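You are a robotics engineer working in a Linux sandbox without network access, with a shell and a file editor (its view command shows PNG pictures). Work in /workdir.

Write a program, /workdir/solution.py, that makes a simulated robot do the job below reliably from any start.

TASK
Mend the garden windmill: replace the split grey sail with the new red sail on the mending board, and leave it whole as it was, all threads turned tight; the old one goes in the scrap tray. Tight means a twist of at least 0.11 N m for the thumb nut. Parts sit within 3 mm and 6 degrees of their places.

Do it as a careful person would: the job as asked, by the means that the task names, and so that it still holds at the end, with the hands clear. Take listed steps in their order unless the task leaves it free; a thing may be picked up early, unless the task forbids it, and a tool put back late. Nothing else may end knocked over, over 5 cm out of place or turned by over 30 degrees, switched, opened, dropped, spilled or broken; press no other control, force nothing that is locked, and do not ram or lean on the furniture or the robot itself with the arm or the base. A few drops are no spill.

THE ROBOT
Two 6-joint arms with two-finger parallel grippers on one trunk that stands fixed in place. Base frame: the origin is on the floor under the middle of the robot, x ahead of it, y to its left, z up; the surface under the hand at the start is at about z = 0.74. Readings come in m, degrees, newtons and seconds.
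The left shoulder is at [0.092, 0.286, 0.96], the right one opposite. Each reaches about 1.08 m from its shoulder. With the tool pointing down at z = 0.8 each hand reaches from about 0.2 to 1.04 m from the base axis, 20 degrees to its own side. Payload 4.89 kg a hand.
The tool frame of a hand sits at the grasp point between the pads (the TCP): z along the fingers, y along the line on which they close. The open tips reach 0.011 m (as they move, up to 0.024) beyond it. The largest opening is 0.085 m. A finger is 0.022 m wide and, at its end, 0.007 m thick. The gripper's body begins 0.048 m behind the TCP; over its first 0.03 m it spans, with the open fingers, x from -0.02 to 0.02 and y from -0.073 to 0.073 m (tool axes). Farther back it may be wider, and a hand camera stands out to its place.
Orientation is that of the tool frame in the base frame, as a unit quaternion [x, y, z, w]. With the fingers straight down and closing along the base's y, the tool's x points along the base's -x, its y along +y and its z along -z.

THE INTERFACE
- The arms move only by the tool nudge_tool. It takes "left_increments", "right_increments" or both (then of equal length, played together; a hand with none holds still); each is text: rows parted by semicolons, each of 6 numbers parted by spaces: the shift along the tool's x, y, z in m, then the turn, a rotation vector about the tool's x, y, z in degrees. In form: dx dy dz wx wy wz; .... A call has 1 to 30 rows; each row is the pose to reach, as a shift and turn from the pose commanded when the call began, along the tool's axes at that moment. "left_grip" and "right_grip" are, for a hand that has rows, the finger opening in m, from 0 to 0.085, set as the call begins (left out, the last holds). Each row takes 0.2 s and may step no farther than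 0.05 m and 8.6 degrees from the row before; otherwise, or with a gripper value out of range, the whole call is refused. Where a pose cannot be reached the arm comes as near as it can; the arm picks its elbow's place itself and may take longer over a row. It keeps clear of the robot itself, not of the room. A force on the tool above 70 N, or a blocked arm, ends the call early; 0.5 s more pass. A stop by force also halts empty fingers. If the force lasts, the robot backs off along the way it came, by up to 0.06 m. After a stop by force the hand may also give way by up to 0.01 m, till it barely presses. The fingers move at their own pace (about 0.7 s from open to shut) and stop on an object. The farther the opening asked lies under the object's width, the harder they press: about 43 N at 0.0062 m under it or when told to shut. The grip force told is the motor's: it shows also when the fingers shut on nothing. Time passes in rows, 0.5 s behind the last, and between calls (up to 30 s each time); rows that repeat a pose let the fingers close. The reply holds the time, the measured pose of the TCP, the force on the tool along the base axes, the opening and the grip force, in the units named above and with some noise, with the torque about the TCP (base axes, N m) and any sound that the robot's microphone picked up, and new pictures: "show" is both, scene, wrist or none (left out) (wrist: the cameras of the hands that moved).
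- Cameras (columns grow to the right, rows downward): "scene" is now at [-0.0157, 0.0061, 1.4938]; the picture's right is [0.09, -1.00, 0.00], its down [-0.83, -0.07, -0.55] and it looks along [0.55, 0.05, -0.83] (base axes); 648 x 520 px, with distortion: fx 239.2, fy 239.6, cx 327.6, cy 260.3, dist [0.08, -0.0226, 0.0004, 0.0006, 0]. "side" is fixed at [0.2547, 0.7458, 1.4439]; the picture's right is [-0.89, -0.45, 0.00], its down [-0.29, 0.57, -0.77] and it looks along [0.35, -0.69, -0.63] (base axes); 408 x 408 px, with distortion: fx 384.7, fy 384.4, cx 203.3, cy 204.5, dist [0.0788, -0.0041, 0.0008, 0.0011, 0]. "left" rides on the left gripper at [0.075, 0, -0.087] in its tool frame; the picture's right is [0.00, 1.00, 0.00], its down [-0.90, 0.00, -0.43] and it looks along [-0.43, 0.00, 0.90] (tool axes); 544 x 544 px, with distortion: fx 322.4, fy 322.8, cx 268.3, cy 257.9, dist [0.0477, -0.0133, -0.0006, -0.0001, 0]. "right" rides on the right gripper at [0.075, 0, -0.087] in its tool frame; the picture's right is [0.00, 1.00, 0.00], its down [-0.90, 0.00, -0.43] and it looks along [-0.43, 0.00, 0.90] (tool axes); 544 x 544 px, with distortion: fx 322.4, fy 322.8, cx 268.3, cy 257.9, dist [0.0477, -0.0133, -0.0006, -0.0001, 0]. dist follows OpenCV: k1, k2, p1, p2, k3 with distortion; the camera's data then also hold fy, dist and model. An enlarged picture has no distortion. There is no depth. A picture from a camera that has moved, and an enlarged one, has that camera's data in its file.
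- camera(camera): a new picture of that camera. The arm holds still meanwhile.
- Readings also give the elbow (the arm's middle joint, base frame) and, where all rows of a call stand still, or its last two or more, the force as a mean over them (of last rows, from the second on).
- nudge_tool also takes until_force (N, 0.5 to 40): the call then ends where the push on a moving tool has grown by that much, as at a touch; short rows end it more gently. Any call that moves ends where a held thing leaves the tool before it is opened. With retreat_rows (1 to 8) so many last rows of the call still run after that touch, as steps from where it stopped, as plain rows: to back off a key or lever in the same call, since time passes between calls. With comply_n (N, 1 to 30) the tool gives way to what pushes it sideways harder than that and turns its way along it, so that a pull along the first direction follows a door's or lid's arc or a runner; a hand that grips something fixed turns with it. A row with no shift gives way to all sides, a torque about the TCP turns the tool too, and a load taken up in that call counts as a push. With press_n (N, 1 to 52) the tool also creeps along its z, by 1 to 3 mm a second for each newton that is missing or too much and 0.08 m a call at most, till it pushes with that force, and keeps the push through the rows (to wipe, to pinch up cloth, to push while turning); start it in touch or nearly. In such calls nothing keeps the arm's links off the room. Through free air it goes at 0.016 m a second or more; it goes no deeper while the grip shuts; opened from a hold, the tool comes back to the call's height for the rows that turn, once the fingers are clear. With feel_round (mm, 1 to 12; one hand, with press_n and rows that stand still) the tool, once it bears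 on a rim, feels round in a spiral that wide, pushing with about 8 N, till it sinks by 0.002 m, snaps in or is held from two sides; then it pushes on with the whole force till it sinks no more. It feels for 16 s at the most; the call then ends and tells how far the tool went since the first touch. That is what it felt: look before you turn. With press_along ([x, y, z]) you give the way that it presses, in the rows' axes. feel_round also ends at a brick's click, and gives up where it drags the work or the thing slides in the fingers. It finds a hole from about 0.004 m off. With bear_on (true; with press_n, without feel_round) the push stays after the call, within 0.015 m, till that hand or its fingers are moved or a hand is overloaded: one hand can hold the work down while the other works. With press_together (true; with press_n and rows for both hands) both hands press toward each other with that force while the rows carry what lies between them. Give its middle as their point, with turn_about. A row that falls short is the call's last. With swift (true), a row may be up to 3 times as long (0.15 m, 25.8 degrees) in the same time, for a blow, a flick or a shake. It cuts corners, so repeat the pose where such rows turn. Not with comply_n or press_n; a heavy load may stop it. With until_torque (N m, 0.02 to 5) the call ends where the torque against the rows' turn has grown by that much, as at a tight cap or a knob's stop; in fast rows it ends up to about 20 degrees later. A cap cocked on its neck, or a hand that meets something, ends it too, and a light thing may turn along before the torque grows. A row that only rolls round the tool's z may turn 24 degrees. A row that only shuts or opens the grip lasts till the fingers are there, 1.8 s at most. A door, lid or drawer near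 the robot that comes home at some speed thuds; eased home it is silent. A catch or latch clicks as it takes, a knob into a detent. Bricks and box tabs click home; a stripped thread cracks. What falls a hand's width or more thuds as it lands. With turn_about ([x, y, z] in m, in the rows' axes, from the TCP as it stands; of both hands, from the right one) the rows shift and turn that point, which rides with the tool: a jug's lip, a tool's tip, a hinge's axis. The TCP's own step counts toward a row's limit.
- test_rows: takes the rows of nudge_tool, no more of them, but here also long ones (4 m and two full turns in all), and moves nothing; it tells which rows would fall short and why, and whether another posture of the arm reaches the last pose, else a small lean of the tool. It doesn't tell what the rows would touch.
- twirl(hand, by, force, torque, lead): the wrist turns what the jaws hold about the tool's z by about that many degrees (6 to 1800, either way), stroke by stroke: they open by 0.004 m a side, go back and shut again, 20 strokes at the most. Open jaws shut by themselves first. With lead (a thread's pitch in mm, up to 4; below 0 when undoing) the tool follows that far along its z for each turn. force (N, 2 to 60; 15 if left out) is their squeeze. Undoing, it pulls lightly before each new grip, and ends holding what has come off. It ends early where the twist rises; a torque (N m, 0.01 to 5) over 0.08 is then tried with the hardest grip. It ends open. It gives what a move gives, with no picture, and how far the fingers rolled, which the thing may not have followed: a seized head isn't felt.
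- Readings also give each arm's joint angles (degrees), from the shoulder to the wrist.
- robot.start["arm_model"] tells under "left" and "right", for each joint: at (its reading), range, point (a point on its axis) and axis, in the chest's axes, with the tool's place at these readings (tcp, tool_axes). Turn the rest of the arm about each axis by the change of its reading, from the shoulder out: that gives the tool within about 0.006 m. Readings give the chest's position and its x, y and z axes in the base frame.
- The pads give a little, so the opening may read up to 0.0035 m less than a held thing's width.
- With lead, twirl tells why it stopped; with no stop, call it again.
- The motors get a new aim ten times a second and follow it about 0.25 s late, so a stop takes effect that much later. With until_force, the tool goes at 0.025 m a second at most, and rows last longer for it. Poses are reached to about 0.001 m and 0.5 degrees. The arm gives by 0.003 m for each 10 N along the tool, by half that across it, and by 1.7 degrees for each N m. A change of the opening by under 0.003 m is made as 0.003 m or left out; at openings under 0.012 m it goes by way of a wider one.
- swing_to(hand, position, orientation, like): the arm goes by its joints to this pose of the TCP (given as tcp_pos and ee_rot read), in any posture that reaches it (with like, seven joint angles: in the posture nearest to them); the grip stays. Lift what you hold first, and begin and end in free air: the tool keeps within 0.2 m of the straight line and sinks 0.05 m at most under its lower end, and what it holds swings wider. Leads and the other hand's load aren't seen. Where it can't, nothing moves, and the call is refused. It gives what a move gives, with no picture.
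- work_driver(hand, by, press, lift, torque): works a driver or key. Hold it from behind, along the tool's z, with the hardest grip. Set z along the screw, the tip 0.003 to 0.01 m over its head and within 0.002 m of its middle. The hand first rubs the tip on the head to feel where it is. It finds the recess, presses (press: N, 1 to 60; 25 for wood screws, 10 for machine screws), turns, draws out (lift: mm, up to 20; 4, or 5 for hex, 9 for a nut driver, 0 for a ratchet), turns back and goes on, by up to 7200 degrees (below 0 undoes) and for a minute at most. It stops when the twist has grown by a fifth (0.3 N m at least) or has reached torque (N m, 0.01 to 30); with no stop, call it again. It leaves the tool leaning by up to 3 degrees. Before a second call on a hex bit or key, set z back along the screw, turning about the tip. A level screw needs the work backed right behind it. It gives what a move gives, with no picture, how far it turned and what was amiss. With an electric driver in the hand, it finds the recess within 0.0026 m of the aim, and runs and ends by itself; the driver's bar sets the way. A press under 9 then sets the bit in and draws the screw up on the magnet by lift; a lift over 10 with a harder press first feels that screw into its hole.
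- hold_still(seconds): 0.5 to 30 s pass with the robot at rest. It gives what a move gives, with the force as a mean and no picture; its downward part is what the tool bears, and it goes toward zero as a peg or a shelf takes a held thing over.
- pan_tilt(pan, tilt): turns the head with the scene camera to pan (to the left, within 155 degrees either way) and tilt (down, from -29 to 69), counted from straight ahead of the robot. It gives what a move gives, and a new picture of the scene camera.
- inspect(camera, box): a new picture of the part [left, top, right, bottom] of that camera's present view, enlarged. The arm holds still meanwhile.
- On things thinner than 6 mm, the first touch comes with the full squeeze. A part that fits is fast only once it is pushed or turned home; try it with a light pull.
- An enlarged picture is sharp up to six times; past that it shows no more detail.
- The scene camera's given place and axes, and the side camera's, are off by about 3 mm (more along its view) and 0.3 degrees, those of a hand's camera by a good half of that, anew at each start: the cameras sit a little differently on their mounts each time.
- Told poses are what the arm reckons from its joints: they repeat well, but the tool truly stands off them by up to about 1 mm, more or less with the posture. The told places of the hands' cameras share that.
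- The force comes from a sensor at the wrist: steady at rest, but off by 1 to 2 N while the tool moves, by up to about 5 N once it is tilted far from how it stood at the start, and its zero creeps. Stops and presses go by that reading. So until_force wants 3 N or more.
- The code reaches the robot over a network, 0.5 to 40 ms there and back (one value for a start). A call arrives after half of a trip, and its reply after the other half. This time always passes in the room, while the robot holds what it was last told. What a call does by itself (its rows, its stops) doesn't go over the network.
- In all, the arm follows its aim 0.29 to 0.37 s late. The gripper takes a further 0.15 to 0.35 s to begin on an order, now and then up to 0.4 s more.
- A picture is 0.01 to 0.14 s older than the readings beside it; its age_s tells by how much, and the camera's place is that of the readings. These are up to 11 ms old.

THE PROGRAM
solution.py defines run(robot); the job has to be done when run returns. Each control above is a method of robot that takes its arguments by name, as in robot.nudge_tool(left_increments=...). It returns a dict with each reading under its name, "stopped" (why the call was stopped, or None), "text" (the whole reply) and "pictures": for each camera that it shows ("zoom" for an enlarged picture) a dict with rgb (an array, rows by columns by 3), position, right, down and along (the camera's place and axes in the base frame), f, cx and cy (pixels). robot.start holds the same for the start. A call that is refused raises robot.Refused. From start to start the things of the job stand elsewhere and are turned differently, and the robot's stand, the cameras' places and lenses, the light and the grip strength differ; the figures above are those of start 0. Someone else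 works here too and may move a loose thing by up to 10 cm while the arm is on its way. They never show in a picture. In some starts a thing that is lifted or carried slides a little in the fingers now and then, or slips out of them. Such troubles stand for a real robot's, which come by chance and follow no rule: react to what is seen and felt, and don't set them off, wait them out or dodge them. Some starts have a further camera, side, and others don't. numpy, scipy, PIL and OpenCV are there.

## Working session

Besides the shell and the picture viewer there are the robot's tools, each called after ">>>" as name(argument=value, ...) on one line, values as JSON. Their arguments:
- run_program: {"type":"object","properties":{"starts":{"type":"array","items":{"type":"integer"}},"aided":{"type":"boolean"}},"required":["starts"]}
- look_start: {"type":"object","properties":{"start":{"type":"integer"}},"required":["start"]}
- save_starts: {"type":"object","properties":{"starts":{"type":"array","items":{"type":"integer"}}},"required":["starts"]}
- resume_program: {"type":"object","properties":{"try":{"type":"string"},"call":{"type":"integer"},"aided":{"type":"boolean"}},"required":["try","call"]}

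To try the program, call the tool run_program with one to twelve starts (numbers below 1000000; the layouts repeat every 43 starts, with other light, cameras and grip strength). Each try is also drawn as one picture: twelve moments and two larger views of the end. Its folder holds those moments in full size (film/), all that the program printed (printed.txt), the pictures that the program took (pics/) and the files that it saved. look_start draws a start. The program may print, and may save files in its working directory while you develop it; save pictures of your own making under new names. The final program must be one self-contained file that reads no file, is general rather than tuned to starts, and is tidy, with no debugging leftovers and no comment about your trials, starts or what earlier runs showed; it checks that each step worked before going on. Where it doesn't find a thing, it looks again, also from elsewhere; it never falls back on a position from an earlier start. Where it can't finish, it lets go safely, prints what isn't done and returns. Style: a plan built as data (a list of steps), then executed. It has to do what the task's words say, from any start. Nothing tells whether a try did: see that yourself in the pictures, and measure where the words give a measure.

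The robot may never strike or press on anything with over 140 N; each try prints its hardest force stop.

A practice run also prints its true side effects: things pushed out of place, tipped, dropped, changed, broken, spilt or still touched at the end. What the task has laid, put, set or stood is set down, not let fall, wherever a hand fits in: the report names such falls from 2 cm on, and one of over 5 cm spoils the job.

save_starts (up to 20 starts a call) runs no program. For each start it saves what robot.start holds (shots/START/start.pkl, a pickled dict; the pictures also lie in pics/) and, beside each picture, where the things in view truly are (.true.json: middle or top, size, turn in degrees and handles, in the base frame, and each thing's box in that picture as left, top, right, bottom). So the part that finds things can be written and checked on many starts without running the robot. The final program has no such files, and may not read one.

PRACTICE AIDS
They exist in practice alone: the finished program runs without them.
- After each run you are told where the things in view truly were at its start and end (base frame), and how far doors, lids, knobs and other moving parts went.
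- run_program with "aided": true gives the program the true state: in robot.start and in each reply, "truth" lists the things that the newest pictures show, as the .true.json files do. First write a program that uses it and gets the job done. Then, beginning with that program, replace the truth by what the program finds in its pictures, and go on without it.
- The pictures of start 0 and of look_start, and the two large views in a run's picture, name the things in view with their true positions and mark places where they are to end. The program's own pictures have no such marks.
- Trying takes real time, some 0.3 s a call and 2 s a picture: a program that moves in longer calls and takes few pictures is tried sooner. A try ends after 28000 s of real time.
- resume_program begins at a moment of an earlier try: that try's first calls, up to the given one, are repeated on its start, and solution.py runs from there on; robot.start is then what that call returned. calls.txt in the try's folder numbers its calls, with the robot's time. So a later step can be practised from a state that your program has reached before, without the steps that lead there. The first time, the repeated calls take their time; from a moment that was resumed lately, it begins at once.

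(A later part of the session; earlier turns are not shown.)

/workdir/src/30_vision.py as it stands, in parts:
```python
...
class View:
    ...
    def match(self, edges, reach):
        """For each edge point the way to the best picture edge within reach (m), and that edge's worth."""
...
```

View /workdir/pics/m.png

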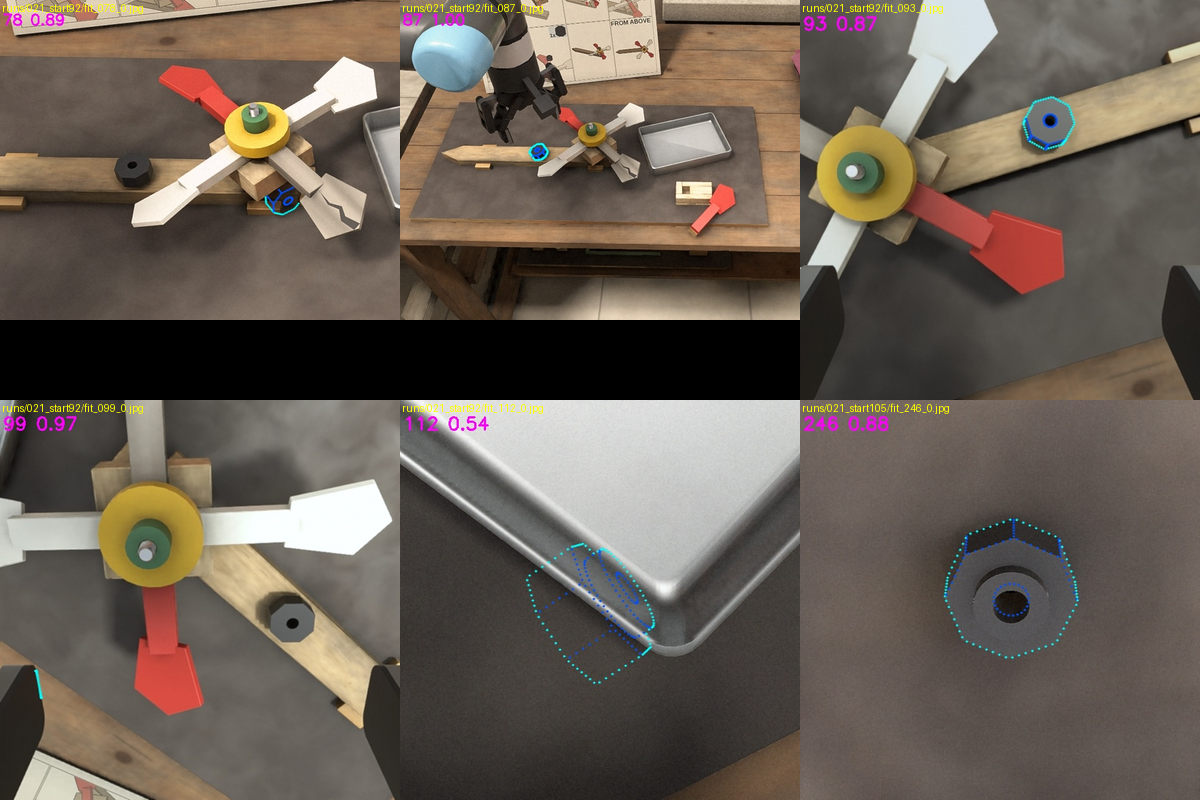

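```bash
cd /workdir && python3 - <<'E'
import glob,re,numpy as np
from collections import defaultdict
T=defaultdict(list)
for f in sorted(glob.glob('runs/01[678]*/log.txt')+glob.glob('runs/02*/log.txt')):
    best=0;key=None
    for l in open(f):
        m=re.match(r'\s+agree ([\d.]+) \[(\d+, \d+)\]',l)
        if m:
            if m[2]!=key: best=0
            key=m[2]; best=max(best,float(m[1]))
        m=re.match(r'\s+SET (.*) <- confirm .* err \[([^\]]*)\]',l)
        if m: T[m[1],np.linalg.norm(np.array(m[2].split(),float))<5].append((best,f[5:-8].replace('_start',':')))
for k,v in sorted(T.items()): v.sort(); print(k,len(v),v[:4] if k[1] else v[-4:])
E
grep -B5 "TROUBLE.*disc has left" runs/021_start101/log.txt | tail -6 | cut -c1-170; awk '/FORCED DROP new/{f=1} f' runs/021_start89/log.txt | grep "SET.*confirm\|TROU\|SET.*seize" | head -8 | cut -c1-170;  grep "SET.*confirm" runs/021_start97/log.txt | cut -c1-150
```

```text
('green bead', np.True_) 13 [(0.86, '021:84'), (0.93, '017:49'), (0.93, '021:105'), (0.96, '021:88')]
('new red sail', np.True_) 53 [(0.81, '021:94'), (0.87, '018:106'), (0.87, '018:96'), (0.87, '021:101')]
('scrap tray', np.True_) 37 [(0.77, '018:104'), (0.81, '017:47'), (0.81, '017:64'), (0.81, '021:101')]
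('split grey sail', np.False_) 1 [(0.86, '021:100')]
('split grey sail', np.True_) 2 [(0.94, '021:89'), (0.96, '017:80')]
('thumb nut', np.False_) 4 [(0.53, '021:92'), (0.53, '021:92'), (0.54, '021:92'), (0.64, '021:92')]
('thumb nut', np.True_) 8 [(0.74, '017:84'), (0.81, '021:101'), (0.82, '021:105'), (0.82, '021:105')]
('yellow disc', np.True_) 24 [(0.89, '021:101'), (0.96, '016:16'), (0.96, '021:88'), (0.97, '021:101')]
     agree 0.98 [253] <- fit_held
    SET yellow disc <- see_held [611.98 118.3  877.51] [89.7 -0.5 -0.2] err [-0.02  0.3  -0.49] d [ 0.18 -0.26 -0.3 ] inhand [ 0.6  -0.12 23.29] [-0.1 -0.1 97.1]
  #254 t496 nudge l r3  p [612.4 118.3 886.3] f [0.2 0.  0. ] mz 0.0 g 51.6 j6 9.4  
  #255 t502 nudge l r30 {'until_force': 4.0} p [612.1 118.8 846.8] f [-0.3 -0.5  0.9] mz 0.0 g 49.9 j6 9.3 STOP 30 (left hand): touch 
    SET yellow disc <- lose [611.48 118.75 829.51] [90.1  0.  -0.1] err [ 0.48 -0.25 -1.49] d [0. 0. 0.] 
TROUBLE Trouble('the yellow disc has left the fingers') 
TROUBLE Trouble('the new red sail has left the fingers') 
    SET new red sail <- confirm [715.51  29.78 804.93] [-127.3   22.3   -1.8] err [ 0.51 -1.22  0.93] d [-27.02 -55.18 -76.51] 
TROUBLE Trouble('no hand can take hold of the new red sail') 
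    SET new red sail <- confirm [715.74  29.83 805.06] [-127.4   22.5   -1.7] err [ 0.74 -1.17  1.06] d [ 0.26 -0.06  0.31] 
TROUBLE Trouble('no hand can take hold of the new red sail') 
    SET new red sail <- confirm [715.56  30.27 804.87] [-127.4   22.5   -1.7] err [ 0.56 -0.73  0.87] d [-0.15  0.44 -0.21] 
    SET new red sail <- seize [715.87  30.67 805.16] [-127.1   22.5   -1.8] err [1.87 0.67 1.16] d [0.12 0.11 0.34] inhand [ 7.78  0.   14.62] [  68.9    0.  -166.3]
    SET new red sail <- confirm [575.14 297.05 767.  ] [-89.8   3.5  -2.2] err [ 1.14 -0.95  0.  ] d [ 0.43 -0.9  -3.36] 
    SET yellow disc <- confirm [695.59 272.71 757.05] [-104.6    0.1    0.2] err [-0.41 -0.29 -0.95] d [ -0.83  -0.14 -30.85] 
    SET yellow disc <- confirm [732.18 289.56 756.93] [-97.4   0.1   0.3] err [-0.82 -0.44 -1.07] d [36.59 16.86 -0.12] 
    SET yellow disc <- confirm [732.5  289.54 756.68] [-90.1   0.1   0.3] err [-0.5  -0.46 -1.32] d [ 0.48 -0.05 -0.25] 
    SET scrap tray <- confirm [ 645.2  -179.96  764.13] [86.6  0.   0. ] err [ 0.2   0.04 -1.87] d  
    SET new red sail <- confirm [ 443.9  -275.76  749.91] [-86.4   8.9  -4.5] err [-0.1   0.24 -1.09] d  
    SET yellow disc <- confirm [719.38 -17.55 757.04] [-41.1   0.3   0.8] err [-0.62  0.45 -0.96] d [  54.76    6.72 -128.97] 
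    SET green bead <- confirm [468.66  86.53 757.83] [-100.5    0.1    0.1] err [-0.34  0.53 -1.17] d [-138.98   46.17 -129.33] 
```

```bash
cd /workdir && ls && wc -l src/*.py && cat src/10_geometry.py src/20_shapes.py src/25_parts.py
```

```text
build.py
dev
pics
runs
shots
solution.py
src
src_old0
src_v016
src_v017
start0
summ.py
summ.txt
summ2.py
   97 src/10_geometry.py
  144 src/20_shapes.py
  150 src/25_parts.py
  211 src/30_vision.py
  189 src/40_arm.py
  273 src/50_bench.py
  337 src/60_hands.py
  246 src/70_job.py
 1647 total
"""Mends the garden windmill: the split grey sail goes to the scrap tray and the new red one takes its place.

Every thing is found by fitting a model of its edges to camera pictures. The plan is the list at the end.
"""
import functools
import itertools
import math
from collections import namedtuple

import cv2
import numpy as np
from scipy.spatial import ConvexHull
from scipy.spatial.transform import Rotation

MM = 0.001
X, Y, Z = np.eye(3)
TABLE = 0.74  # the table's rough height; the true one follows from the pictures


# ---------------------------------------------------------------- poses (4 x 4 matrices)

def unit(v):
    v = np.asarray(v, float)
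    return v / np.linalg.norm(v, axis=-1, keepdims=True)


def shift(x=0.0, y=0.0, z=0.0):
    pose = np.eye(4)
    pose[:3, 3] = x, y, z
    return pose


def turn(axis, degrees=1.0):
    pose = np.eye(4)
    pose[:3, :3] = cv2.Rodrigues(np.asarray(axis, float) * math.radians(degrees))[0]
    return pose


def inverse(pose):
    return np.linalg.inv(pose)


def carry(pose, points):
    """Points of a pose's own frame, in the frame that the pose is given in."""
    return np.asarray(points, float) @ pose[:3, :3].T + pose[:3, 3]


def place(pose):
    return pose[:3, 3].copy()


def moved_to(pose, point):
    pose = pose.copy()
    pose[:3, 3] = point
    return pose


def about(point, pose):
    """The same turn, about a point."""
    return shift(*point) @ pose @ shift(*-np.asarray(point))


def rotation_vector(pose):
    """The pose's turn as an axis whose length is the angle in degrees."""
    return Rotation.from_matrix(pose[:3, :3]).as_rotvec(degrees=True)


def heading(vector):
    return math.degrees(math.atan2(vector[1], vector[0]))


def angle_between(a, b):
    return math.degrees(math.acos(np.clip(unit(a) @ unit(b), -1, 1)))


def wrapped(degrees, period=360.0):
    return (degrees + period / 2) % period - period / 2


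def distance(a, b):
    return float(np.linalg.norm(place(a) - place(b)))


def lean(tool):
    """How many degrees the fingers are from pointing straight down."""
    return angle_between(tool[:3, 2], -Z)


def frame(axes, origin):
    pose = shift(*origin)
    pose[:3, :3] = Rotation.from_matrix(np.column_stack(axes)).as_matrix()
    return pose


def tool_down(yaw, pitch=0.0):
    """Fingers down with the hand's camera facing yaw; pitch leans the fingers the same way."""
    return turn(Z, yaw) @ turn(Y, 180 - pitch)


# ---------------------------------------------------------------- shapes

def ramp(value, low, high):
    return np.clip((value - low) / (high - low), 0, 1)


# How much a pixel looks like a material, from its log red/green, log green/blue and log green.
TINTS = {
    "red": lambda a, b, g: ramp(a - 2 * np.abs(b - 0.1), 0.2, 0.38),
    "yellow": lambda a, b, g: ramp(b, 0.42, 0.6),
    "green": lambda a, b, g: np.maximum(ramp(-a, 0.05, 0.18) * ramp(b, 0.04, 0.12),
                                        ramp(-a, -0.06, 0.02) * ramp(b, 0.3, 0.45) * ramp(-g, -4.8, -4.5)),
    "wood": lambda a, b, g: (np.maximum(ramp(b, 0.1, 0.18), ramp(g, 5.3, 5.45))
                             * ramp(-a, -0.45, -0.33) * ramp(-b, -0.6, -0.45)),
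    "black": lambda a, b, g: np.maximum(ramp(-a - b, -0.35, -0.15) * ramp(-g, -5.2, -4.9), ramp(-g, -4.45, -4.15)),
    "pale": lambda a, b, g: ramp(-np.abs(a) - np.abs(b), -0.4, -0.25) * ramp(g, 4.4, 4.8),
    "grey": lambda a, b, g: ramp(-np.abs(a) - np.abs(b), -0.5, -0.35) * ramp(g, 3.7, 4.1),
    "steel": lambda a, b, g: ramp(-np.abs(a) - np.abs(b), -0.4, -0.25),
}
TINT_NAMES = [*TINTS, None]  # a solid without a tint takes up room, but its edges are not looked for
VIVID = np.array([name in ("red", "yellow", "green") for name in TINT_NAMES])


class Solid:
    """A convex piece of a thing, given by its corners in mm."""

    def __init__(self, corners, tint=None, bevel=0.0):
        self.corners = np.array(corners, float) * MM
        self.tint, self.bevel = tint, bevel * MM
        equations = ConvexHull(self.corners).equations
        self.planes = equations[np.unique(np.round(equations, 5) + 0.0, axis=0, return_index=True)[1]]

    def moved(self, pose):
        return Solid(carry(pose, self.corners) / MM, self.tint, self.bevel / MM)

    def clearance(self, points):
        """How far outside the points are, at the least."""
        return (points @ self.planes[:, :3].T + self.planes[:, 3]).max(axis=-1)

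    def crossing(self, eye, points):
        """Where the rays from eye (0) through points (1) enter the solid; infinity where they miss."""
        at_eye = self.planes[:, :3] @ eye + self.planes[:, 3] + 0.1 * MM
        rate = (points - eye) @ self.planes[:, :3].T
        reach = -at_eye / np.where(np.abs(rate) < 1e-12, 1e-12, rate)
        enter = np.where(rate < 0, reach, 0).max(axis=1)
        leave = np.where(rate >= 0, reach, np.inf).min(axis=1)
        return np.where(enter < leave, enter, np.inf)

    def edges(self):
        """Each edge as its two ends and the normals of its two faces."""
        on = np.abs(self.corners @ self.planes[:, :3].T + self.planes[:, 3]) < 1e-6
        for i, j in itertools.combinations(range(len(self.planes)), 2):
            ends = self.corners[on[:, i] & on[:, j]]
            if len(ends) == 2:
                yield ends[0], ends[1], self.planes[i, :3], self.planes[j, :3]


class Shape:
    """Solids, with marks (outlines of holes) on their faces, and blinds: solids that only hide edges."""

    def __init__(self, solids, marks=(), spacing=2.0, blinds=()):
        self.solids, self.marks, self.blinds = solids, marks, list(blinds)
        self.corners = np.vstack([solid.corners for solid in solids])
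        self.middle = (self.corners.min(axis=0) + self.corners.max(axis=0)) / 2
        self.size = 2 * np.linalg.norm(self.corners - self.middle, axis=1).max()
        lines = [(*edge, solid.bevel, solid.tint) for solid in solids for edge in solid.edges()]
        for outline, facing, tint in marks:
            ring = np.array(outline, float) * MM
            lines += [(a, b, facing, facing, 0.0, tint) for a, b in zip(ring, np.roll(ring, 1, axis=0))]
        rows = []
        for a, b, one, other, bevel, tint in lines:
            count = math.ceil(np.linalg.norm(b - a) / (spacing * MM))
            rows += [(*(a + (b - a) * (k + 0.5) / count), *unit(b - a), *one, *other, bevel, TINT_NAMES.index(tint))
                     for k in range(count)]
        rows = np.array(rows)
        rows = rows[self.clearance(rows[:, :3]) > -0.3 * MM]
        self.points, self.tangents, self.one, self.other = np.split(rows[:, :12], 4, axis=1)
        self.bevels, self.tints = rows[:, 12:13], rows[:, 13].astype(int)

    def clearance(self, points):
        return np.min([solid.clearance(points) for solid in self.solids], axis=0)

    def seen_from(self, eye):
        """The edge points visible from eye: places, outward normals across the sight line, tints, outline flags."""
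        sight = unit(eye - self.points)
        first, second = ((normals * sight).sum(axis=1) > 0.02 for normals in (self.one, self.other))
        fold = (self.one * self.other).sum(axis=1, keepdims=True)
        rim = first != second
        keep = (rim | (first & second & ((fold[:, 0] < 0.9) | (fold[:, 0] > 0.9999)))) & (self.tints < len(TINTS))
        across = unit(np.cross(self.tangents, sight) + 1e-9)
        bisector = self.one + self.other
        across *= np.where((across * bisector).sum(axis=1, keepdims=True) < 0, -1, 1)
        points = self.points + self.bevels * (np.where(rim[:, None], across, unit(bisector)) - bisector / (1 + fold))
        points, across, rim, tints = points[keep], across[keep], rim[keep], self.tints[keep]
        hidden, backed = np.zeros(len(points), bool), np.zeros(len(points), bool)
        for solid in self.solids + self.blinds:
            hidden |= solid.crossing(eye, self.points[keep]) < 1
            backed |= (tints == TINT_NAMES.index(solid.tint)) & (solid.crossing(eye, points + MM * across) < np.inf)
        return points[~hidden], across[~hidden], tints[~hidden], (rim & ~backed)[~hidden]


def assembled(pieces, blinds):
    """One shape from lists of shapes with their poses."""
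    def solids(group):
        return [solid.moved(pose) for shape, pose in group for solid in shape.solids]

    marks = [(carry(pose, np.array(outline) * MM) / MM, pose[:3, :3] @ facing, tint)
             for shape, pose in pieces for outline, facing, tint in shape.marks]
    return Shape(solids(pieces), marks, blinds=solids(blinds))


def room_between(shape, pose, other, other_pose):
    """The free space between two shapes; negative where they overlap."""
    relative = inverse(other_pose) @ pose
    apart = np.linalg.norm(carry(relative, shape.middle) - other.middle) - (shape.size + other.size) / 2
    if apart > 0.02:
        return apart
    return min(other.clearance(carry(relative, np.vstack([shape.points, shape.corners]))).min(),
               shape.clearance(carry(inverse(relative), np.vstack([other.points, other.corners]))).min())


def underside(shape, pose):
    return carry(pose, shape.corners)[:, 2].min()


def laid(shape, attitude, point):
    """The pose of a shape that lies in this attitude with its middle over a point of a level surface."""
    middle = carry(attitude, shape.middle)
    return shift(*(point - np.array([middle[0], middle[1], underside(shape, attitude)]))) @ attitude


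def box(xs, ys, zs):
    return list(itertools.product(xs, ys, zs))


def rectangle(x, y, z):
    return np.array([(x, y, z), (-x, y, z), (-x, -y, z), (x, -y, z)])


def polygon(radius, *heights, sides=24):
    angles = np.arange(sides) * 2 * math.pi / sides
    return [(radius * math.cos(a), radius * math.sin(a), z) for z in heights for a in angles]


# ---------------------------------------------------------------- the hand and the things of the job

def tip_reach(gap):
    """How far the finger tips stand beyond the TCP at an opening."""
    return math.sqrt(0.0575 ** 2 - (gap / 2 - 0.0055) ** 2) - 0.033


@functools.lru_cache(maxsize=None)
def hand_shape(gap_mm, whole=True):
    """The gripper in its tool frame; without whole, only what its own camera sees of it."""
    h, t = gap_mm / 2, tip_reach(gap_mm * MM) / MM
    finger = [(h, t), (h + 7, t), (h + 13, t - 7), (h + 14, t - 38), (h, t - 38)]
    linkage = [(h + 1, t - 38), (h + 14, t - 36), (h + 32, t - 47), (58 + h / 4, -62), (58 + h / 4, -90), (7, -85)]
    solids = [Solid([(x, side * y, z) for x in (-half, half) for y, z in outline])
              for half, outline in ((11, finger), (19, linkage)) for side in (1, -1)]
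    solids.append(Solid(box((-20, 20), (-43, 43), (-90, -63))))
    if whole:
        solids += [Solid(box((-54, 40), (-40, 40), (-260, -82))), Solid(box((40, 98), (-20, 20), (-120, -80)))]
    return Shape(solids, spacing=5)


# A grip is the tool's pose in a thing's frame. Its play is how much wider than the thing the fingers open.
Grip = namedtuple("Grip", "pose width play cost")
WIDE, NARROW = 12 * MM, 6 * MM


def grips_across(point, closing, width, depths, cost=0.0):
    """Grips whose fingers close on a point from all round; sizes in mm.

    The tips pass the point by one of the depths; the first is the best.
    """
    first = unit(np.cross(closing, X if abs(closing[0]) < 0.5 and abs(closing[2]) > 0.5 else Z))
    for across, angle, (rank, depth) in itertools.product((closing, -closing), range(0, 360, 15), enumerate(depths)):
        along = carry(turn(closing, angle), first)
        origin = np.array(point) * MM + (depth * MM - tip_reach(width * MM)) * along
        pose = frame([np.cross(across, along), across, along], origin)
        yield Grip(pose, width * MM, WIDE, cost + 0.4 * rank)
        yield Grip(pose, width * MM, NARROW, cost + 0.4 * rank + 1.5)


def ring_grips(height, width, depths, step, thickness):
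    """Grips on a ring's rim, and for want of those on its faces."""
    across = [grip for angle in np.arange(22.5, 202.5, step)
              for grip in grips_across((0, 0, height), carry(turn(Z, angle), X), width, depths)]
    return across + list(grips_across((0, 0, thickness / 2), Z, thickness, (3,), 2.0))


def ring_shape(solids, height, bore):
    tint = solids[0].tint
    return Shape(solids, [(polygon(bore, height), Z, tint), (polygon(bore, 0), -Z, tint)])


BLADE_PITCH = shift(z=6) @ turn(X, 23.7)


def sail_shape(tint):
    """A sail: x runs from its peg to its tip, and the origin is where the peg meets the arm."""
    blade = [(x, side * y, z) for x, y in ((52.7, 16), (94.5, 24.9), (110.5, 0)) for side in (1, -1) for z in (-2.5, 2.5)]
    return Shape([Solid(box((-7, 58.7), (-9, 9), (0, 12)), tint, 1),
                  Solid(np.unique(carry(BLADE_PITCH, blade), axis=0), tint, 0.9),
                  Solid(box((-7, 7), (-9, 9), (-18, 0)), "wood", 1)])


def sail_seat(quarter, droop=0.0):
    """A sail's pose in the hub; once let go, it droops over the hub's edge."""
    return turn(Z, 90 * quarter) @ shift(19 * MM) @ about(13 * MM * X, turn(Y, droop))


def both_ways(*halves):
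    return [(-half, half) for half in halves]


# The hub's frame lies on the stud in the hub's top face, with x along the split sail.
STUD_TOP, THREAD_PITCH, SAIL_DROOP = 48 * MM, 1.25 * MM, 2.5
HUB = Shape([Solid(box(*both_ways(32, 32), (-24, 0)), "wood", 1), Solid(polygon(4, 0, 47) + polygon(3, 48), "steel")],
            [(rectangle(7.4, 9.4, 0) + 19 * X, Z, "wood")])
DISC = ring_shape([Solid(polygon(27, 0, 12), "yellow")], 12, 4.5)
BEAD = ring_shape([Solid(polygon(10.95, 0, 14), "green")], 14, 4.6)
NUT = ring_shape([Solid(polygon(15.95, 4.3, 17.2, sides=8), "black"), Solid(polygon(10.9, 0, 4.3), "black")], 17.2, 4.24)
RED_SAIL, WHITE_SAIL, GREY_SAIL = sail_shape("red"), sail_shape("pale"), sail_shape("grey")
TRAY = Shape([Solid(box(*both_ways(84, 59), (0, 4)))]
             + [Solid(box((81 * side, 84 * side), (-59, 59), (0, 27.5))) for side in (1, -1)]
             + [Solid(box((-84, 84), (56 * side, 59 * side), (0, 27.5))) for side in (1, -1)],
             [(rectangle(84, 59, 27.5), Z, "steel"), (rectangle(80.5, 55.5, 4.5), Z, "steel")], spacing=4)

# The board's frame lies in its top face under the hub, with y along the stake.
HUB_HEIGHT = 60 * MM
STAKE = Shape([Solid(box((-20, 20), (-30, 320), (0, 20)), "wood", 1)], spacing=5)
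BOARD = Shape([Solid(box((-150, 170), (-340, 340), (-12, 0))),             # the board
               Solid(box((-900, 900), (-900, 900), (-50, -12))),           # the table
               Solid(box((-110, -70), (-235, -165), (0, 24))),             # the holder for a spare sail
               Solid(box((-32, 32), (-42, 30), (0, 36))),                  # the chocks at the stake's head
               Solid(box((-32, 32), (220, 250), (0, 20)))], spacing=12)    # and at its foot
SURROUNDINGS = Shape([Solid([(x, y, z) for x, z in ((175, 0), (240, 265), (500, 265), (500, 0)) for y in (-300, 400)])]
                     + [Solid(box((-200, 500), (410 * side, 900 * side), (0, 80))) for side in (1, -1)], spacing=40)

SAIL_GRIPS = [*grips_across((30, 0, 6), Y, 18, (5, 2)), *grips_across((37, 0, 6), Y, 18, (5.5, 2)),  # the arm's sides
              *(grip for x in (22, 13, 4) for grip in grips_across((x, 0, 6), Y, 18, (4, 2), 1.2 - x / 36)),
              *grips_across((34, 0, 6), Z, 12, (5, 0), 0.6),                                         # its faces
              *grips_across((0, 0, -11), Y, 18, (6, 2)), *grips_across((0, 0, -3), Z, 30, (6, 2)),   # the peg
              *grips_across((84, 0, 6), BLADE_PITCH[:3, 2], 5, (0, -8), 0.6)]                        # the blade

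# Kinds of things. Looks are rough attitudes to search for, and rests those to lay a thing down in, the best first.
# The period is the turn after which a thing looks the same upright.
Kind = namedtuple("Kind", "looks rests period grips")
ROUND = 15
UPRIGHT, ON_SIDE, UPSIDE_DOWN = np.eye(4), turn(X, 90) @ turn(Z, -22.5), turn(X, 180)
SIDES = [ON_SIDE @ turn(Z, spin) for spin in range(0, 360, 45)]
FIXTURE = Kind([UPRIGHT], [], 360, [])
SAIL = Kind([turn(Y, 12 * (abs(roll) < 60)) @ turn(X, roll) for roll in range(-170, 190, 40)],
            [[turn(Y, 7)], [turn(X, -90)], [turn(X, 170)], [turn(X, 90)]], 360, SAIL_GRIPS)
NUT_KIND = Kind([UPRIGHT, ON_SIDE, UPSIDE_DOWN], [[UPRIGHT], SIDES, [UPSIDE_DOWN]], 45,
                ring_grips(10.7, 29.6, (7, 3, -1, -3.5), 45, 17.2))
BEAD_KIND = Kind([UPRIGHT, ON_SIDE], [[UPRIGHT], SIDES], ROUND, ring_grips(7, 22, (4, 1, -2), 30, 14))
DISC_KIND = Kind([UPRIGHT, ON_SIDE], [[UPRIGHT], SIDES], ROUND, ring_grips(6, 54, (3.5, 1, -3), 30, 12))


class Thing:
    """Something on the bench. It lies loose or rides on its carrier, which is the hub or an arm.

    A part of the windmill has a seat, its pose in the hub's frame.
    """

    def __init__(self, name, shape, kind=FIXTURE, seat=None):
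        self.name, self.shape, self.kind, self.seat = name, shape, kind, seat
        self.carrier, self.local, self.lost = None, None, True

    @property
    def pose(self):
        return self.local if self.carrier is None else self.carrier.pose @ self.local

    @property
    def middle(self):
        return carry(self.pose, self.shape.middle)

    def settle(self, pose, carrier=None):
        self.carrier, self.lost = carrier, False
        self.local = pose if carrier is None else inverse(carrier.pose) @ pose

    def righted(self, pose):
        """The same pose; a round thing is spun on its axis till one of its grips closes level."""
        if self.kind.period > ROUND:
            return pose
        return pose @ turn(Z, heading(np.cross(Z, pose[:3, 2]) @ pose[:3, :3]) - 22.5)

    def lose(self):
        self.settle(self.pose)
        self.lost = True
```

```bash
cd /workdir && cat src/30_vision.py src/40_arm.py
```

```text
# ---------------------------------------------------------------- finding shapes in pictures

def camera_pose(picture):
    return frame([picture["right"], picture["down"], picture["along"]], picture["position"])


class View:
    """An enlarged (so undistorted) picture, with the known things that may hide parts of it."""

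    def __init__(self, picture, pose, screens=()):
        self.pose, self.screens = pose, list(screens)
        self.f, self.centre = picture["f"], np.array([picture["cx"], picture["cy"]])
        rgb = picture["rgb"].astype(np.float32)
        self.extent = np.array(rgb.shape[1::-1]) - 1
        self.levels = [np.log(cv2.GaussianBlur(rgb, (0, 0), blur) + 12) for blur in (1.0, 2.0, 4.0)]
        red, green, blue = np.moveaxis(self.levels[0], 2, 0)
        self.tints = np.array([tint(red - green, green - blue, green) for tint in TINTS.values()])

    def project(self, points):
        """Pixels of points, and the pixels per metre there."""
        local = carry(inverse(self.pose), points)
        scale = self.f / np.maximum(local[..., 2:], 0.01)
        return local[..., :2] * scale + self.centre, scale

    def shows(self, points):
        """Which points lie in the picture and behind no screen."""
        pixels = self.project(points)[0]
        shown = np.all((pixels > 3) & (pixels < self.extent - 3), axis=1)
        for shape, pose in self.screens:
            eye, local = carry(inverse(pose), place(self.pose)), carry(inverse(pose), points)
            for solid in shape.solids:
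                shown &= solid.crossing(eye, local) >= 1
        return shown

    def tint_at(self, tints, pixels):
        spot = np.clip(np.rint(pixels), 0, self.extent).astype(int)
        return self.tints[tints, spot[..., 1], spot[..., 0]]

    def edges_of(self, shape, pose):
        """The shape's visible edge points in the room, with their outward normals, tints and outline flags."""
        points, across, tints, outline = shape.seen_from(carry(inverse(pose), place(self.pose)))
        points, across = carry(pose, points), across @ pose[:3, :3].T
        shown = self.shows(points)
        return points[shown], across[shown], tints[shown], outline[shown]

    def contrast(self, pixels, normals, half):
        """The change of colour across pixels (rows of places), over half pixels to either side."""
        image = self.levels[int(half > 2) + int(half > 4)]
        along = 1.5 * half * normals[..., ::-1] * (1, -1)
        change = 0
        for side, aside in itertools.product((1, -1), (1, 0, -1)):
            spot = (pixels + side * half * normals + aside * along).astype(np.float32)
            change = change + side * cv2.remap(image, spot, None, cv2.INTER_LINEAR, borderMode=cv2.BORDER_REPLICATE)
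        return np.linalg.norm(change, axis=-1) / 3

    def likeness(self, pixels, normals, tints, outline, half):
        """How well the colours on both sides of pixels suit edges of these tints."""
        inner = self.tint_at(tints, pixels - half * normals)
        outer = self.tint_at(tints, pixels + half * normals)
        return np.where(outline, inner * (1 - np.where(VIVID[tints], 0.9, 0.3) * outer), 0.6 * np.maximum(inner, outer))

    def edge_map(self, tint, outline, direction, stride):
        """At every stride-th pixel, the worth of the best edge nearby that faces one of sixteen directions."""
        pixels = np.dstack(np.meshgrid(*(np.arange(0.0, size, stride) for size in self.extent)))
        normal = np.array([math.cos(direction * math.pi / 8), math.sin(direction * math.pi / 8)])
        half = max(1.2, 0.7 * stride)
        contrast = np.maximum(self.contrast(pixels, normal, half) - self.contrast(pixels, normal[::-1] * (1, -1), half), 0)
        worth = contrast / (contrast + 0.1) * self.likeness(pixels, normal, tint, outline, half + 1.5)
        near = cv2.dilate(worth.astype(np.float32), cv2.getStructuringElement(cv2.MORPH_ELLIPSE, (5, 5)))
        return np.pad(cv2.GaussianBlur(near, (0, 0), 1.0), 1)

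    def match(self, edges, reach):
        """For each edge point the way to the best picture edge within reach (m), and that edge's worth."""
        points, across, tints, outline = edges
        pixels, scale = self.project(points)
        normals = across @ self.pose[:3, :2]
        stretch = np.linalg.norm(normals, axis=1)
        normals = (normals / stretch[:, None])[:, None]
        span = max(reach * float(scale.mean()), 3.0)
        offsets = np.linspace(-span, span, 25)
        half = max(1.2, span / 12)
        spots = pixels[:, None] + offsets[:, None] * normals
        contrast = self.contrast(spots, normals, half)
        worth = contrast / (contrast + 0.1) * self.likeness(spots, normals, tints[:, None], outline[:, None], half + 2)
        before, peak, after = contrast[:, :-2], contrast[:, 1:-1], contrast[:, 2:]
        worth = worth[:, 1:-1] * ((peak >= before) & (peak >= after))
        best = np.arange(len(points)), np.argmax(worth * np.exp(-(offsets[1:-1] / span) ** 2), axis=1)
        fine = 0.5 * (before - after)[best] / np.minimum((before + after - 2 * peak)[best], -1e-6)
        found = offsets[1:-1][best[1]] + np.clip(fine, -1, 1) * span / 12
        return found * stretch / scale[:, 0], worth[best], span / float(scale.mean())


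class Camera:
    """A camera with what is learnt of its errors: offset along its own axes, bias along the base's."""

    def __init__(self, robot, name):
        self.robot, self.name, self.lens = robot, name, robot.start["pictures"][name]
        self.offset, self.bias = np.zeros(3), np.zeros(3)

    def enlarge(self, pose, point, size, screens):
        """A view of what lies within size about a point, for the camera at this pose."""
        local = carry(inverse(pose), point)
        extent = np.array(self.lens["rgb"].shape[1::-1])
        half = extent / 2 * np.clip(size * self.lens["f"] / local[2] / extent[1], 0.1, 1.0)
        flat = local[:2] / local[2]
        flat = flat * (1 + self.lens.get("dist", [0])[0] * flat @ flat)
        middle = np.clip(flat * self.lens["f"] + (self.lens["cx"], self.lens["cy"]), half, extent - half)
        corners = [int(value) for value in (*(middle - half), *(middle + half))]
        picture = self.robot.inspect(camera=self.name, box=corners)["pictures"]["zoom"]
        return View(picture, shift(*self.bias) @ camera_pose(picture) @ shift(*self.offset), screens)


# What a fit leaves as it is, of the shifts along and the turns about the base's x, y and z.
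FREE, LEVEL, FLAT = [], [3, 4], [2, 3, 4]


def fit(shape, pose, views, widest, held=FREE, calibrate=False):
    """Draws the shape's edges onto those in the views, searching within widest (mm) and then ever nearer.

    With calibrate, the views' common camera is also shifted on its mount.
    """
    damping = np.diag([1e6 if freedom in held else 0.01 for freedom in range(9)])
    for reach in [*np.geomspace(widest, 0.6, 3 + round(2.2 * math.log(widest))), 0.6]:
        middle = carry(pose, shape.middle)
        rows, gaps, worths, spans = [], [], [], []
        for view in views:
            edges = view.edges_of(shape, pose)
            if len(edges[0]) > 5:
                gap, worth, span = view.match(edges, reach * MM)
                rows.append(np.hstack([edges[1], np.cross(edges[0] - middle, edges[1]) / shape.size,
                                       -edges[1] @ view.pose[:3, :3] * calibrate]))
                gaps.append(gap), worths.append(worth ** 2), spans.append(np.full(len(gap), span))
        if not rows:
            break
        rows, gaps, worths, spans = (np.concatenate(parts) for parts in (rows, gaps, worths, spans))
        step = np.zeros(9)
        for width in (1.0, 0.5, 0.3, 0.2, 0.2):
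            weighted = rows.T * (worths / (1 + ((gaps - rows @ step) / (width * spans)) ** 2) ** 2)
            step = np.linalg.solve(weighted @ rows + damping, weighted @ gaps)
        pose = shift(*step[:3]) @ about(middle, turn(np.degrees(step[3:6] / shape.size))) @ pose
        if calibrate:
            for view in views:
                view.pose = view.pose @ shift(*step[6:])
    return pose


def agreement(shape, pose, views):
    """The share of the shape's edges that the views show where they should be; the worst view counts."""
    shares = []
    for view in views:
        edges = view.edges_of(shape, pose)
        if len(edges[0]) < 20:
            return 0.0
        worth = view.match(edges, max(0.6 * MM, shape.size / 150))[1]
        outline = edges[3]
        shares.append(np.average(ramp(worth / np.where(outline, 1, 0.6), 0.15, 0.4), weights=0.4 + 0.6 * outline))
    return float(min(shares))


def fit_held(shape, pose, tool, view):
    """The likeliest pose of a shape that may have slid or tipped in the fingers, with its agreement.

    The farther a pose stands out of the former one, the better it has to agree.
    """
    pads, found = carry(tool, 0.018 * Z), []
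    for drop, tip in itertools.product((0, 5), (0, 10, -10, 22, -22)):
        slid = fit(shape, shift(z=-drop * MM) @ about(pads, turn(tool[:3, 1], tip)) @ pose, [view], 5)
        share = agreement(shape, slid, [view])
        stray = shape.clearance(carry(inverse(pose) @ slid, shape.corners)).max() / shape.size
        found.append((share - stray, share, slid))
        if share - stray > 0.75:
            break
    return max(found, key=lambda entry: entry[0])[1:]


def scan(kind, shape, view, centre, radius):
    """Rough poses in which a kind of thing may lie on the level of centre within a radius, the best first."""
    slack = max(2.5 * MM, shape.size / 25)
    stride = max(1.0, slack * float(view.project(centre)[1][0]) / 2.5)
    edge_map = functools.lru_cache(maxsize=None)(lambda *sort: view.edge_map(*sort, stride))
    steps = np.arange(-radius, radius, slack)
    moves = np.array([(x, y, 0) for x in steps for y in steps if math.hypot(x, y) < radius])
    pixels = view.project(centre + moves + shape.middle[2] * Z)[0]
    possible = np.all((pixels > 0) & (pixels < view.extent), axis=1)
    vivid = shape.tints[VIVID[shape.tints]]
    if len(vivid):
        away = cv2.distanceTransform((view.tints[np.bincount(vivid).argmax()] < 0.5).astype(np.uint8), cv2.DIST_L2, 3)
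        columns, rows = np.clip(pixels, 0, view.extent).astype(int).T
        possible &= away[rows, columns] < (0.35 * shape.size + 10 * MM) * view.project(centre)[1][0]
    moves, found = moves[possible], []
    for look in kind.looks if len(moves) else ():
        period = kind.period if abs(look[2, 2]) > 0.999 else 360
        for yaw in np.linspace(0, period, math.ceil(math.radians(period) * shape.size / slack / 4), endpoint=False):
            pose = laid(shape, turn(Z, yaw) @ look, centre)
            edges = shape.seen_from(carry(inverse(pose), place(view.pose)))
            chosen = np.linspace(0, len(edges[0]) - 1, 64).astype(int)
            points, across, tints, outline = (column[chosen] for column in edges)
            normals = across @ pose[:3, :3].T @ view.pose[:3, :2]
            directions = np.rint(np.arctan2(normals[:, 1], normals[:, 0]) * 8 / math.pi).astype(int) % 16
            score = 0
            for point, *sort in zip(carry(pose, points), tints, outline, directions):
                worth = edge_map(*sort)
                cells = np.clip(view.project(point + moves)[0] / stride + 1.5, 0, np.array(worth.shape[::-1]) - 1)
                score = score + worth[cells[:, 1].astype(int), cells[:, 0].astype(int)]
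            for _ in range(3):
                best = np.argmax(score)
                found.append((score[best], shift(*moves[best]) @ pose))
                score[np.linalg.norm(moves - moves[best], axis=1) < shape.size / 2] = 0
    return [pose for _, pose in sorted(found, key=lambda entry: -entry[0])]


# ---------------------------------------------------------------- one arm

class Trouble(Exception):
    """A step did not go as planned; it may be tried again after a new look."""


class Arm:
    """Kinematics, readings and moves of one arm."""

    def __init__(self, robot, side):
        self.robot, self.side = robot, side
        start = robot.start
        model = start["arm_model"][side]
        chest = frame(start["chest axes"], start["chest position"])
        self.live = [i for i, (low, high) in enumerate(model["range"]) if high > low]
        self.zero = np.array(model["at"])[self.live]
        self.limits = np.array(model["range"])[self.live]
        self.pivots = carry(chest, model["point"])[self.live]
        self.axes = unit((np.array(model["axis"]) @ chest[:3, :3].T)[self.live])
        self.zero_pose = chest @ frame(model["tool_axes"], model["tcp"])
        self.camera = Camera(robot, side)
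        self.note(start)
        self.aim = self.pose.copy()
        self.mount = inverse(self.pose) @ camera_pose(self.camera.lens)
        self.home = moved_to(tool_down(0), (0.47, 0.55 if side == "left" else -0.48, TABLE + 0.34))
        self.load, self.width = None, 0.0

    def note(self, reply):
        side = self.side + "_"
        self.pose = shift(*(reply[side + "tcp_pos"] + self.camera.bias))
        self.pose[:3, :3] = Rotation.from_quat(reply[side + "ee_rot"]).as_matrix()
        self.force = np.array(reply.get(side + "mean force", reply[side + "ft_force"]), float)
        self.moment = np.array(reply[side + "moment"], float)
        self.gap = reply[side + "finger_gap"]
        self.joints = np.array(reply[side + "joint angles"], float)[self.live]

    def mind_load(self):
        if self.load and abs(self.gap - self.width) > 4 * MM:
            load, self.load = self.load, None
            load.lose()
            raise Trouble("the %s has left the fingers" % load.name)

    def rest(self):
        self.note(self.robot.hold_still(seconds=0.5))
        self.mind_load()

    def hand(self, whole=True):
        return hand_shape(round(self.gap / MM), whole)

    def forward(self, joints):
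        """The tool's pose, and a point and the direction of each joint's axis."""
        chain, pivots, axes = np.eye(4), [], []
        for pivot, axis, angle in zip(self.pivots, self.axes, joints - self.zero):
            pivots.append(carry(chain, pivot))
            axes.append(chain[:3, :3] @ axis)
            step = turn(axis, angle)
            step[:3, 3] = pivot - step[:3, :3] @ pivot
            chain = chain @ step
        return chain @ self.zero_pose, np.array(pivots), np.array(axes)

    def solve(self, target):
        """Joint angles for a pose in the arm's usual posture, clear of its limits and of the robot, or None."""
        if np.linalg.norm(carry(target, -0.24 * Z) - self.pivots[0]) > 0.97:
            return None
        joints = self.zero.copy()
        for _ in range(30):
            pose, pivots, axes = self.forward(joints)
            roll = heading(pose[:3, :2].T @ target[:3, 0]) * np.sign(axes[5] @ pose[:3, 2])
            if abs(roll) > 30:
                joints[5] += roll
                continue
            twist = cv2.Rodrigues(target[:3, :3] @ pose[:3, :3].T)[0].ravel()
            error = np.r_[place(target) - place(pose), 0.3 * twist]
            if np.linalg.norm(error) < 0.5 * MM:
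                joints[5] = wrapped(joints[5])
                inside = np.all((joints > self.limits[:, 0] + 5) & (joints < self.limits[:, 1] - 5))
                roomy = joints[0] < 54 and 14 < joints[2] < 155 and 20 < joints[4] < 145
                return joints if inside and roomy else None
            jacobian = np.vstack([np.cross(axes, place(pose) - pivots).T, 0.3 * axes.T])
            step = np.degrees(jacobian.T @ np.linalg.solve(jacobian @ jacobian.T + 1e-4 * np.eye(6), error))
            joints += step * min(1.0, 25 / np.abs(step).max())
        return None

    def roll_left(self, target, way):
        """How many degrees the wrist can roll on from a pose: way 1 is anticlockwise seen from above."""
        joints = self.solve(target)
        if joints is None:
            return 0.0
        way *= np.sign(self.forward(joints)[2][5] @ Z)
        return self.limits[5, 1] - joints[5] if way > 0 else joints[5] - self.limits[5, 0]

    def play(self, poses, grip=None, **options):
        """Runs through poses, one a row. Gives the reason of an early stop, or None."""
        for first in range(0, len(poses), 30):
            batch = poses[first:first + 30]
            steps = [inverse(self.aim) @ pose for pose in batch]
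            rows = "; ".join(" ".join("%.5f" % v for v in (*place(s), *rotation_vector(s))) for s in steps)
            order = {self.side + "_increments": rows, **options}
            if grip is not None:
                order[self.side + "_grip"] = float(np.clip(grip, 0, 0.085))
            reply = self.robot.nudge_tool(**order)
            self.note(reply)
            self.aim = self.pose.copy() if reply["stopped"] else batch[-1]
            self.mind_load()
            if reply["stopped"]:
                return reply["stopped"]
        return None

    def leg(self, start, end, pace):
        """Rows along a straight line that ease in and out; the wrist turns the way its joints allow."""
        between = inverse(start) @ end
        spin = rotation_vector(between)
        facing = lambda s: start @ turn(spin, s)
        if np.linalg.norm(spin) > 5:
            first, last = self.solve(start), self.solve(end)
            first = self.joints if first is None else first
            if last is None:
                raise Trouble("the %s arm cannot reach where it should go" % self.side)
            miss = [rotation_vector(inverse(self.forward(q)[0]) @ pose) for q, pose in ((first, start), (last, end))]
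            facing = lambda s: self.forward(first + s * (last - first))[0] @ turn((1 - s) * miss[0] + s * miss[1])
        marks = [facing(s) for s in np.linspace(0, 1, 9)]
        swing = 8 * max(np.linalg.norm(rotation_vector(inverse(a) @ b)) for a, b in zip(marks, marks[1:]))
        count = max(1, math.ceil(max(distance(start, end) / pace, swing / 8.0)))
        speeds = [1.0] * count if count < 3 else [0.5] + [1.0] * (count - 1) + [0.6, 0.2]
        shares = np.cumsum(speeds) / sum(speeds)
        return [moved_to(facing(s), (1 - s) * place(start) + s * place(end)) for s in shares[:-1]] + [end]

    def trim(self, trust):
        """Corrects the reckoning of the commanded pose by a share of what the readings show."""
        miss = inverse(self.aim) @ self.pose
        self.aim = self.aim @ shift(*trust * place(miss)) @ turn(rotation_vector(miss), min(trust, 0.35))

    def go(self, *targets, grip=None, pace=45 * MM, trust=0.5):
        """Moves through free air by way of the targets."""
        legs = list(zip((self.aim,) + targets, targets))
        rows = [row for start, end in legs for row in self.leg(start, end, pace)]
        stopped = self.play(rows + rows[-1:], grip)
        if stopped:
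            raise Trouble("the %s arm was stopped: %s" % (self.side, stopped))
        self.trim(max(trust, 0.9 * ramp(sum(distance(*leg) for leg in legs), 0.05, 0.2)))
        if distance(self.pose, targets[-1]) > 8 * MM:
            raise Trouble("the %s arm fell short of its aim" % self.side)

    def feel(self, target, pace=2 * MM, force=4.0):
        """Creeps toward a pose of the same orientation, and tells whether it met something on the way."""
        start = place(self.aim)
        points = np.linspace(start, place(target), 1 + math.ceil(distance(self.aim, target) / pace + 0.01))
        met = self.play([moved_to(target, point) for point in points[1:]], until_force=force)
        if met:
            way = unit(place(target) - start)
            self.aim = moved_to(target, start + way * (way @ (place(self.pose) - start)))
        return bool(met)

    def feel_round(self):
        """Presses a held ring down and circles with it, till it slips over what it has caught on."""
        self.play([self.aim] * 2, press_n=5, feel_round=3, press_along=(self.aim[:3, :3].T @ -Z).tolist())
        self.aim = self.pose.copy()

    def set_gap(self, gap):
        self.play([self.aim] * 3, gap)

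    def grasp(self, width):
        """Shuts the fingers hard, and checks that they hold something of this width."""
        self.set_gap(max(0.0, width - 6.5 * MM))
        if abs(self.gap - width) > 2.5 * MM:
            self.set_gap(self.gap)
            raise Trouble("the %s fingers shut to %.0f mm instead of %.0f" % (self.side, self.gap / MM, width / MM))
        self.width = width

    def stroke(self, axis, degrees, rise=0.0, pace=22.0, **options):
        """Turns the tool about the upright line through a point, rising meanwhile."""
        start = self.aim
        centred = np.linalg.norm((place(start) - axis)[:2]) < 0.6 * MM and lean(start) < 0.7
        speeds = [0.3, 0.6] + [1.0] * math.ceil(abs(degrees) / (pace if centred else 8.0) - 0.9)
        shares = np.cumsum(speeds) / sum(speeds)
        turned = lambda s: start @ turn(Z, -degrees * s) if centred else about(axis, turn(Z, degrees * s)) @ start
        return self.play([shift(z=rise * s) @ turned(s) for s in shares], **options)

    def tug(self, *stages):
        """Pulls through poses, and tells whether the held thing resists. If so, the tool goes back."""
        start, slack = self.aim, self.force[2]
        for pose in stages:
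            self.play([pose] * 5)
            if self.force[2] < slack - 1.1:
                self.play([stages[0]] * 2 + [start] * 2)
                return True
        return False
```

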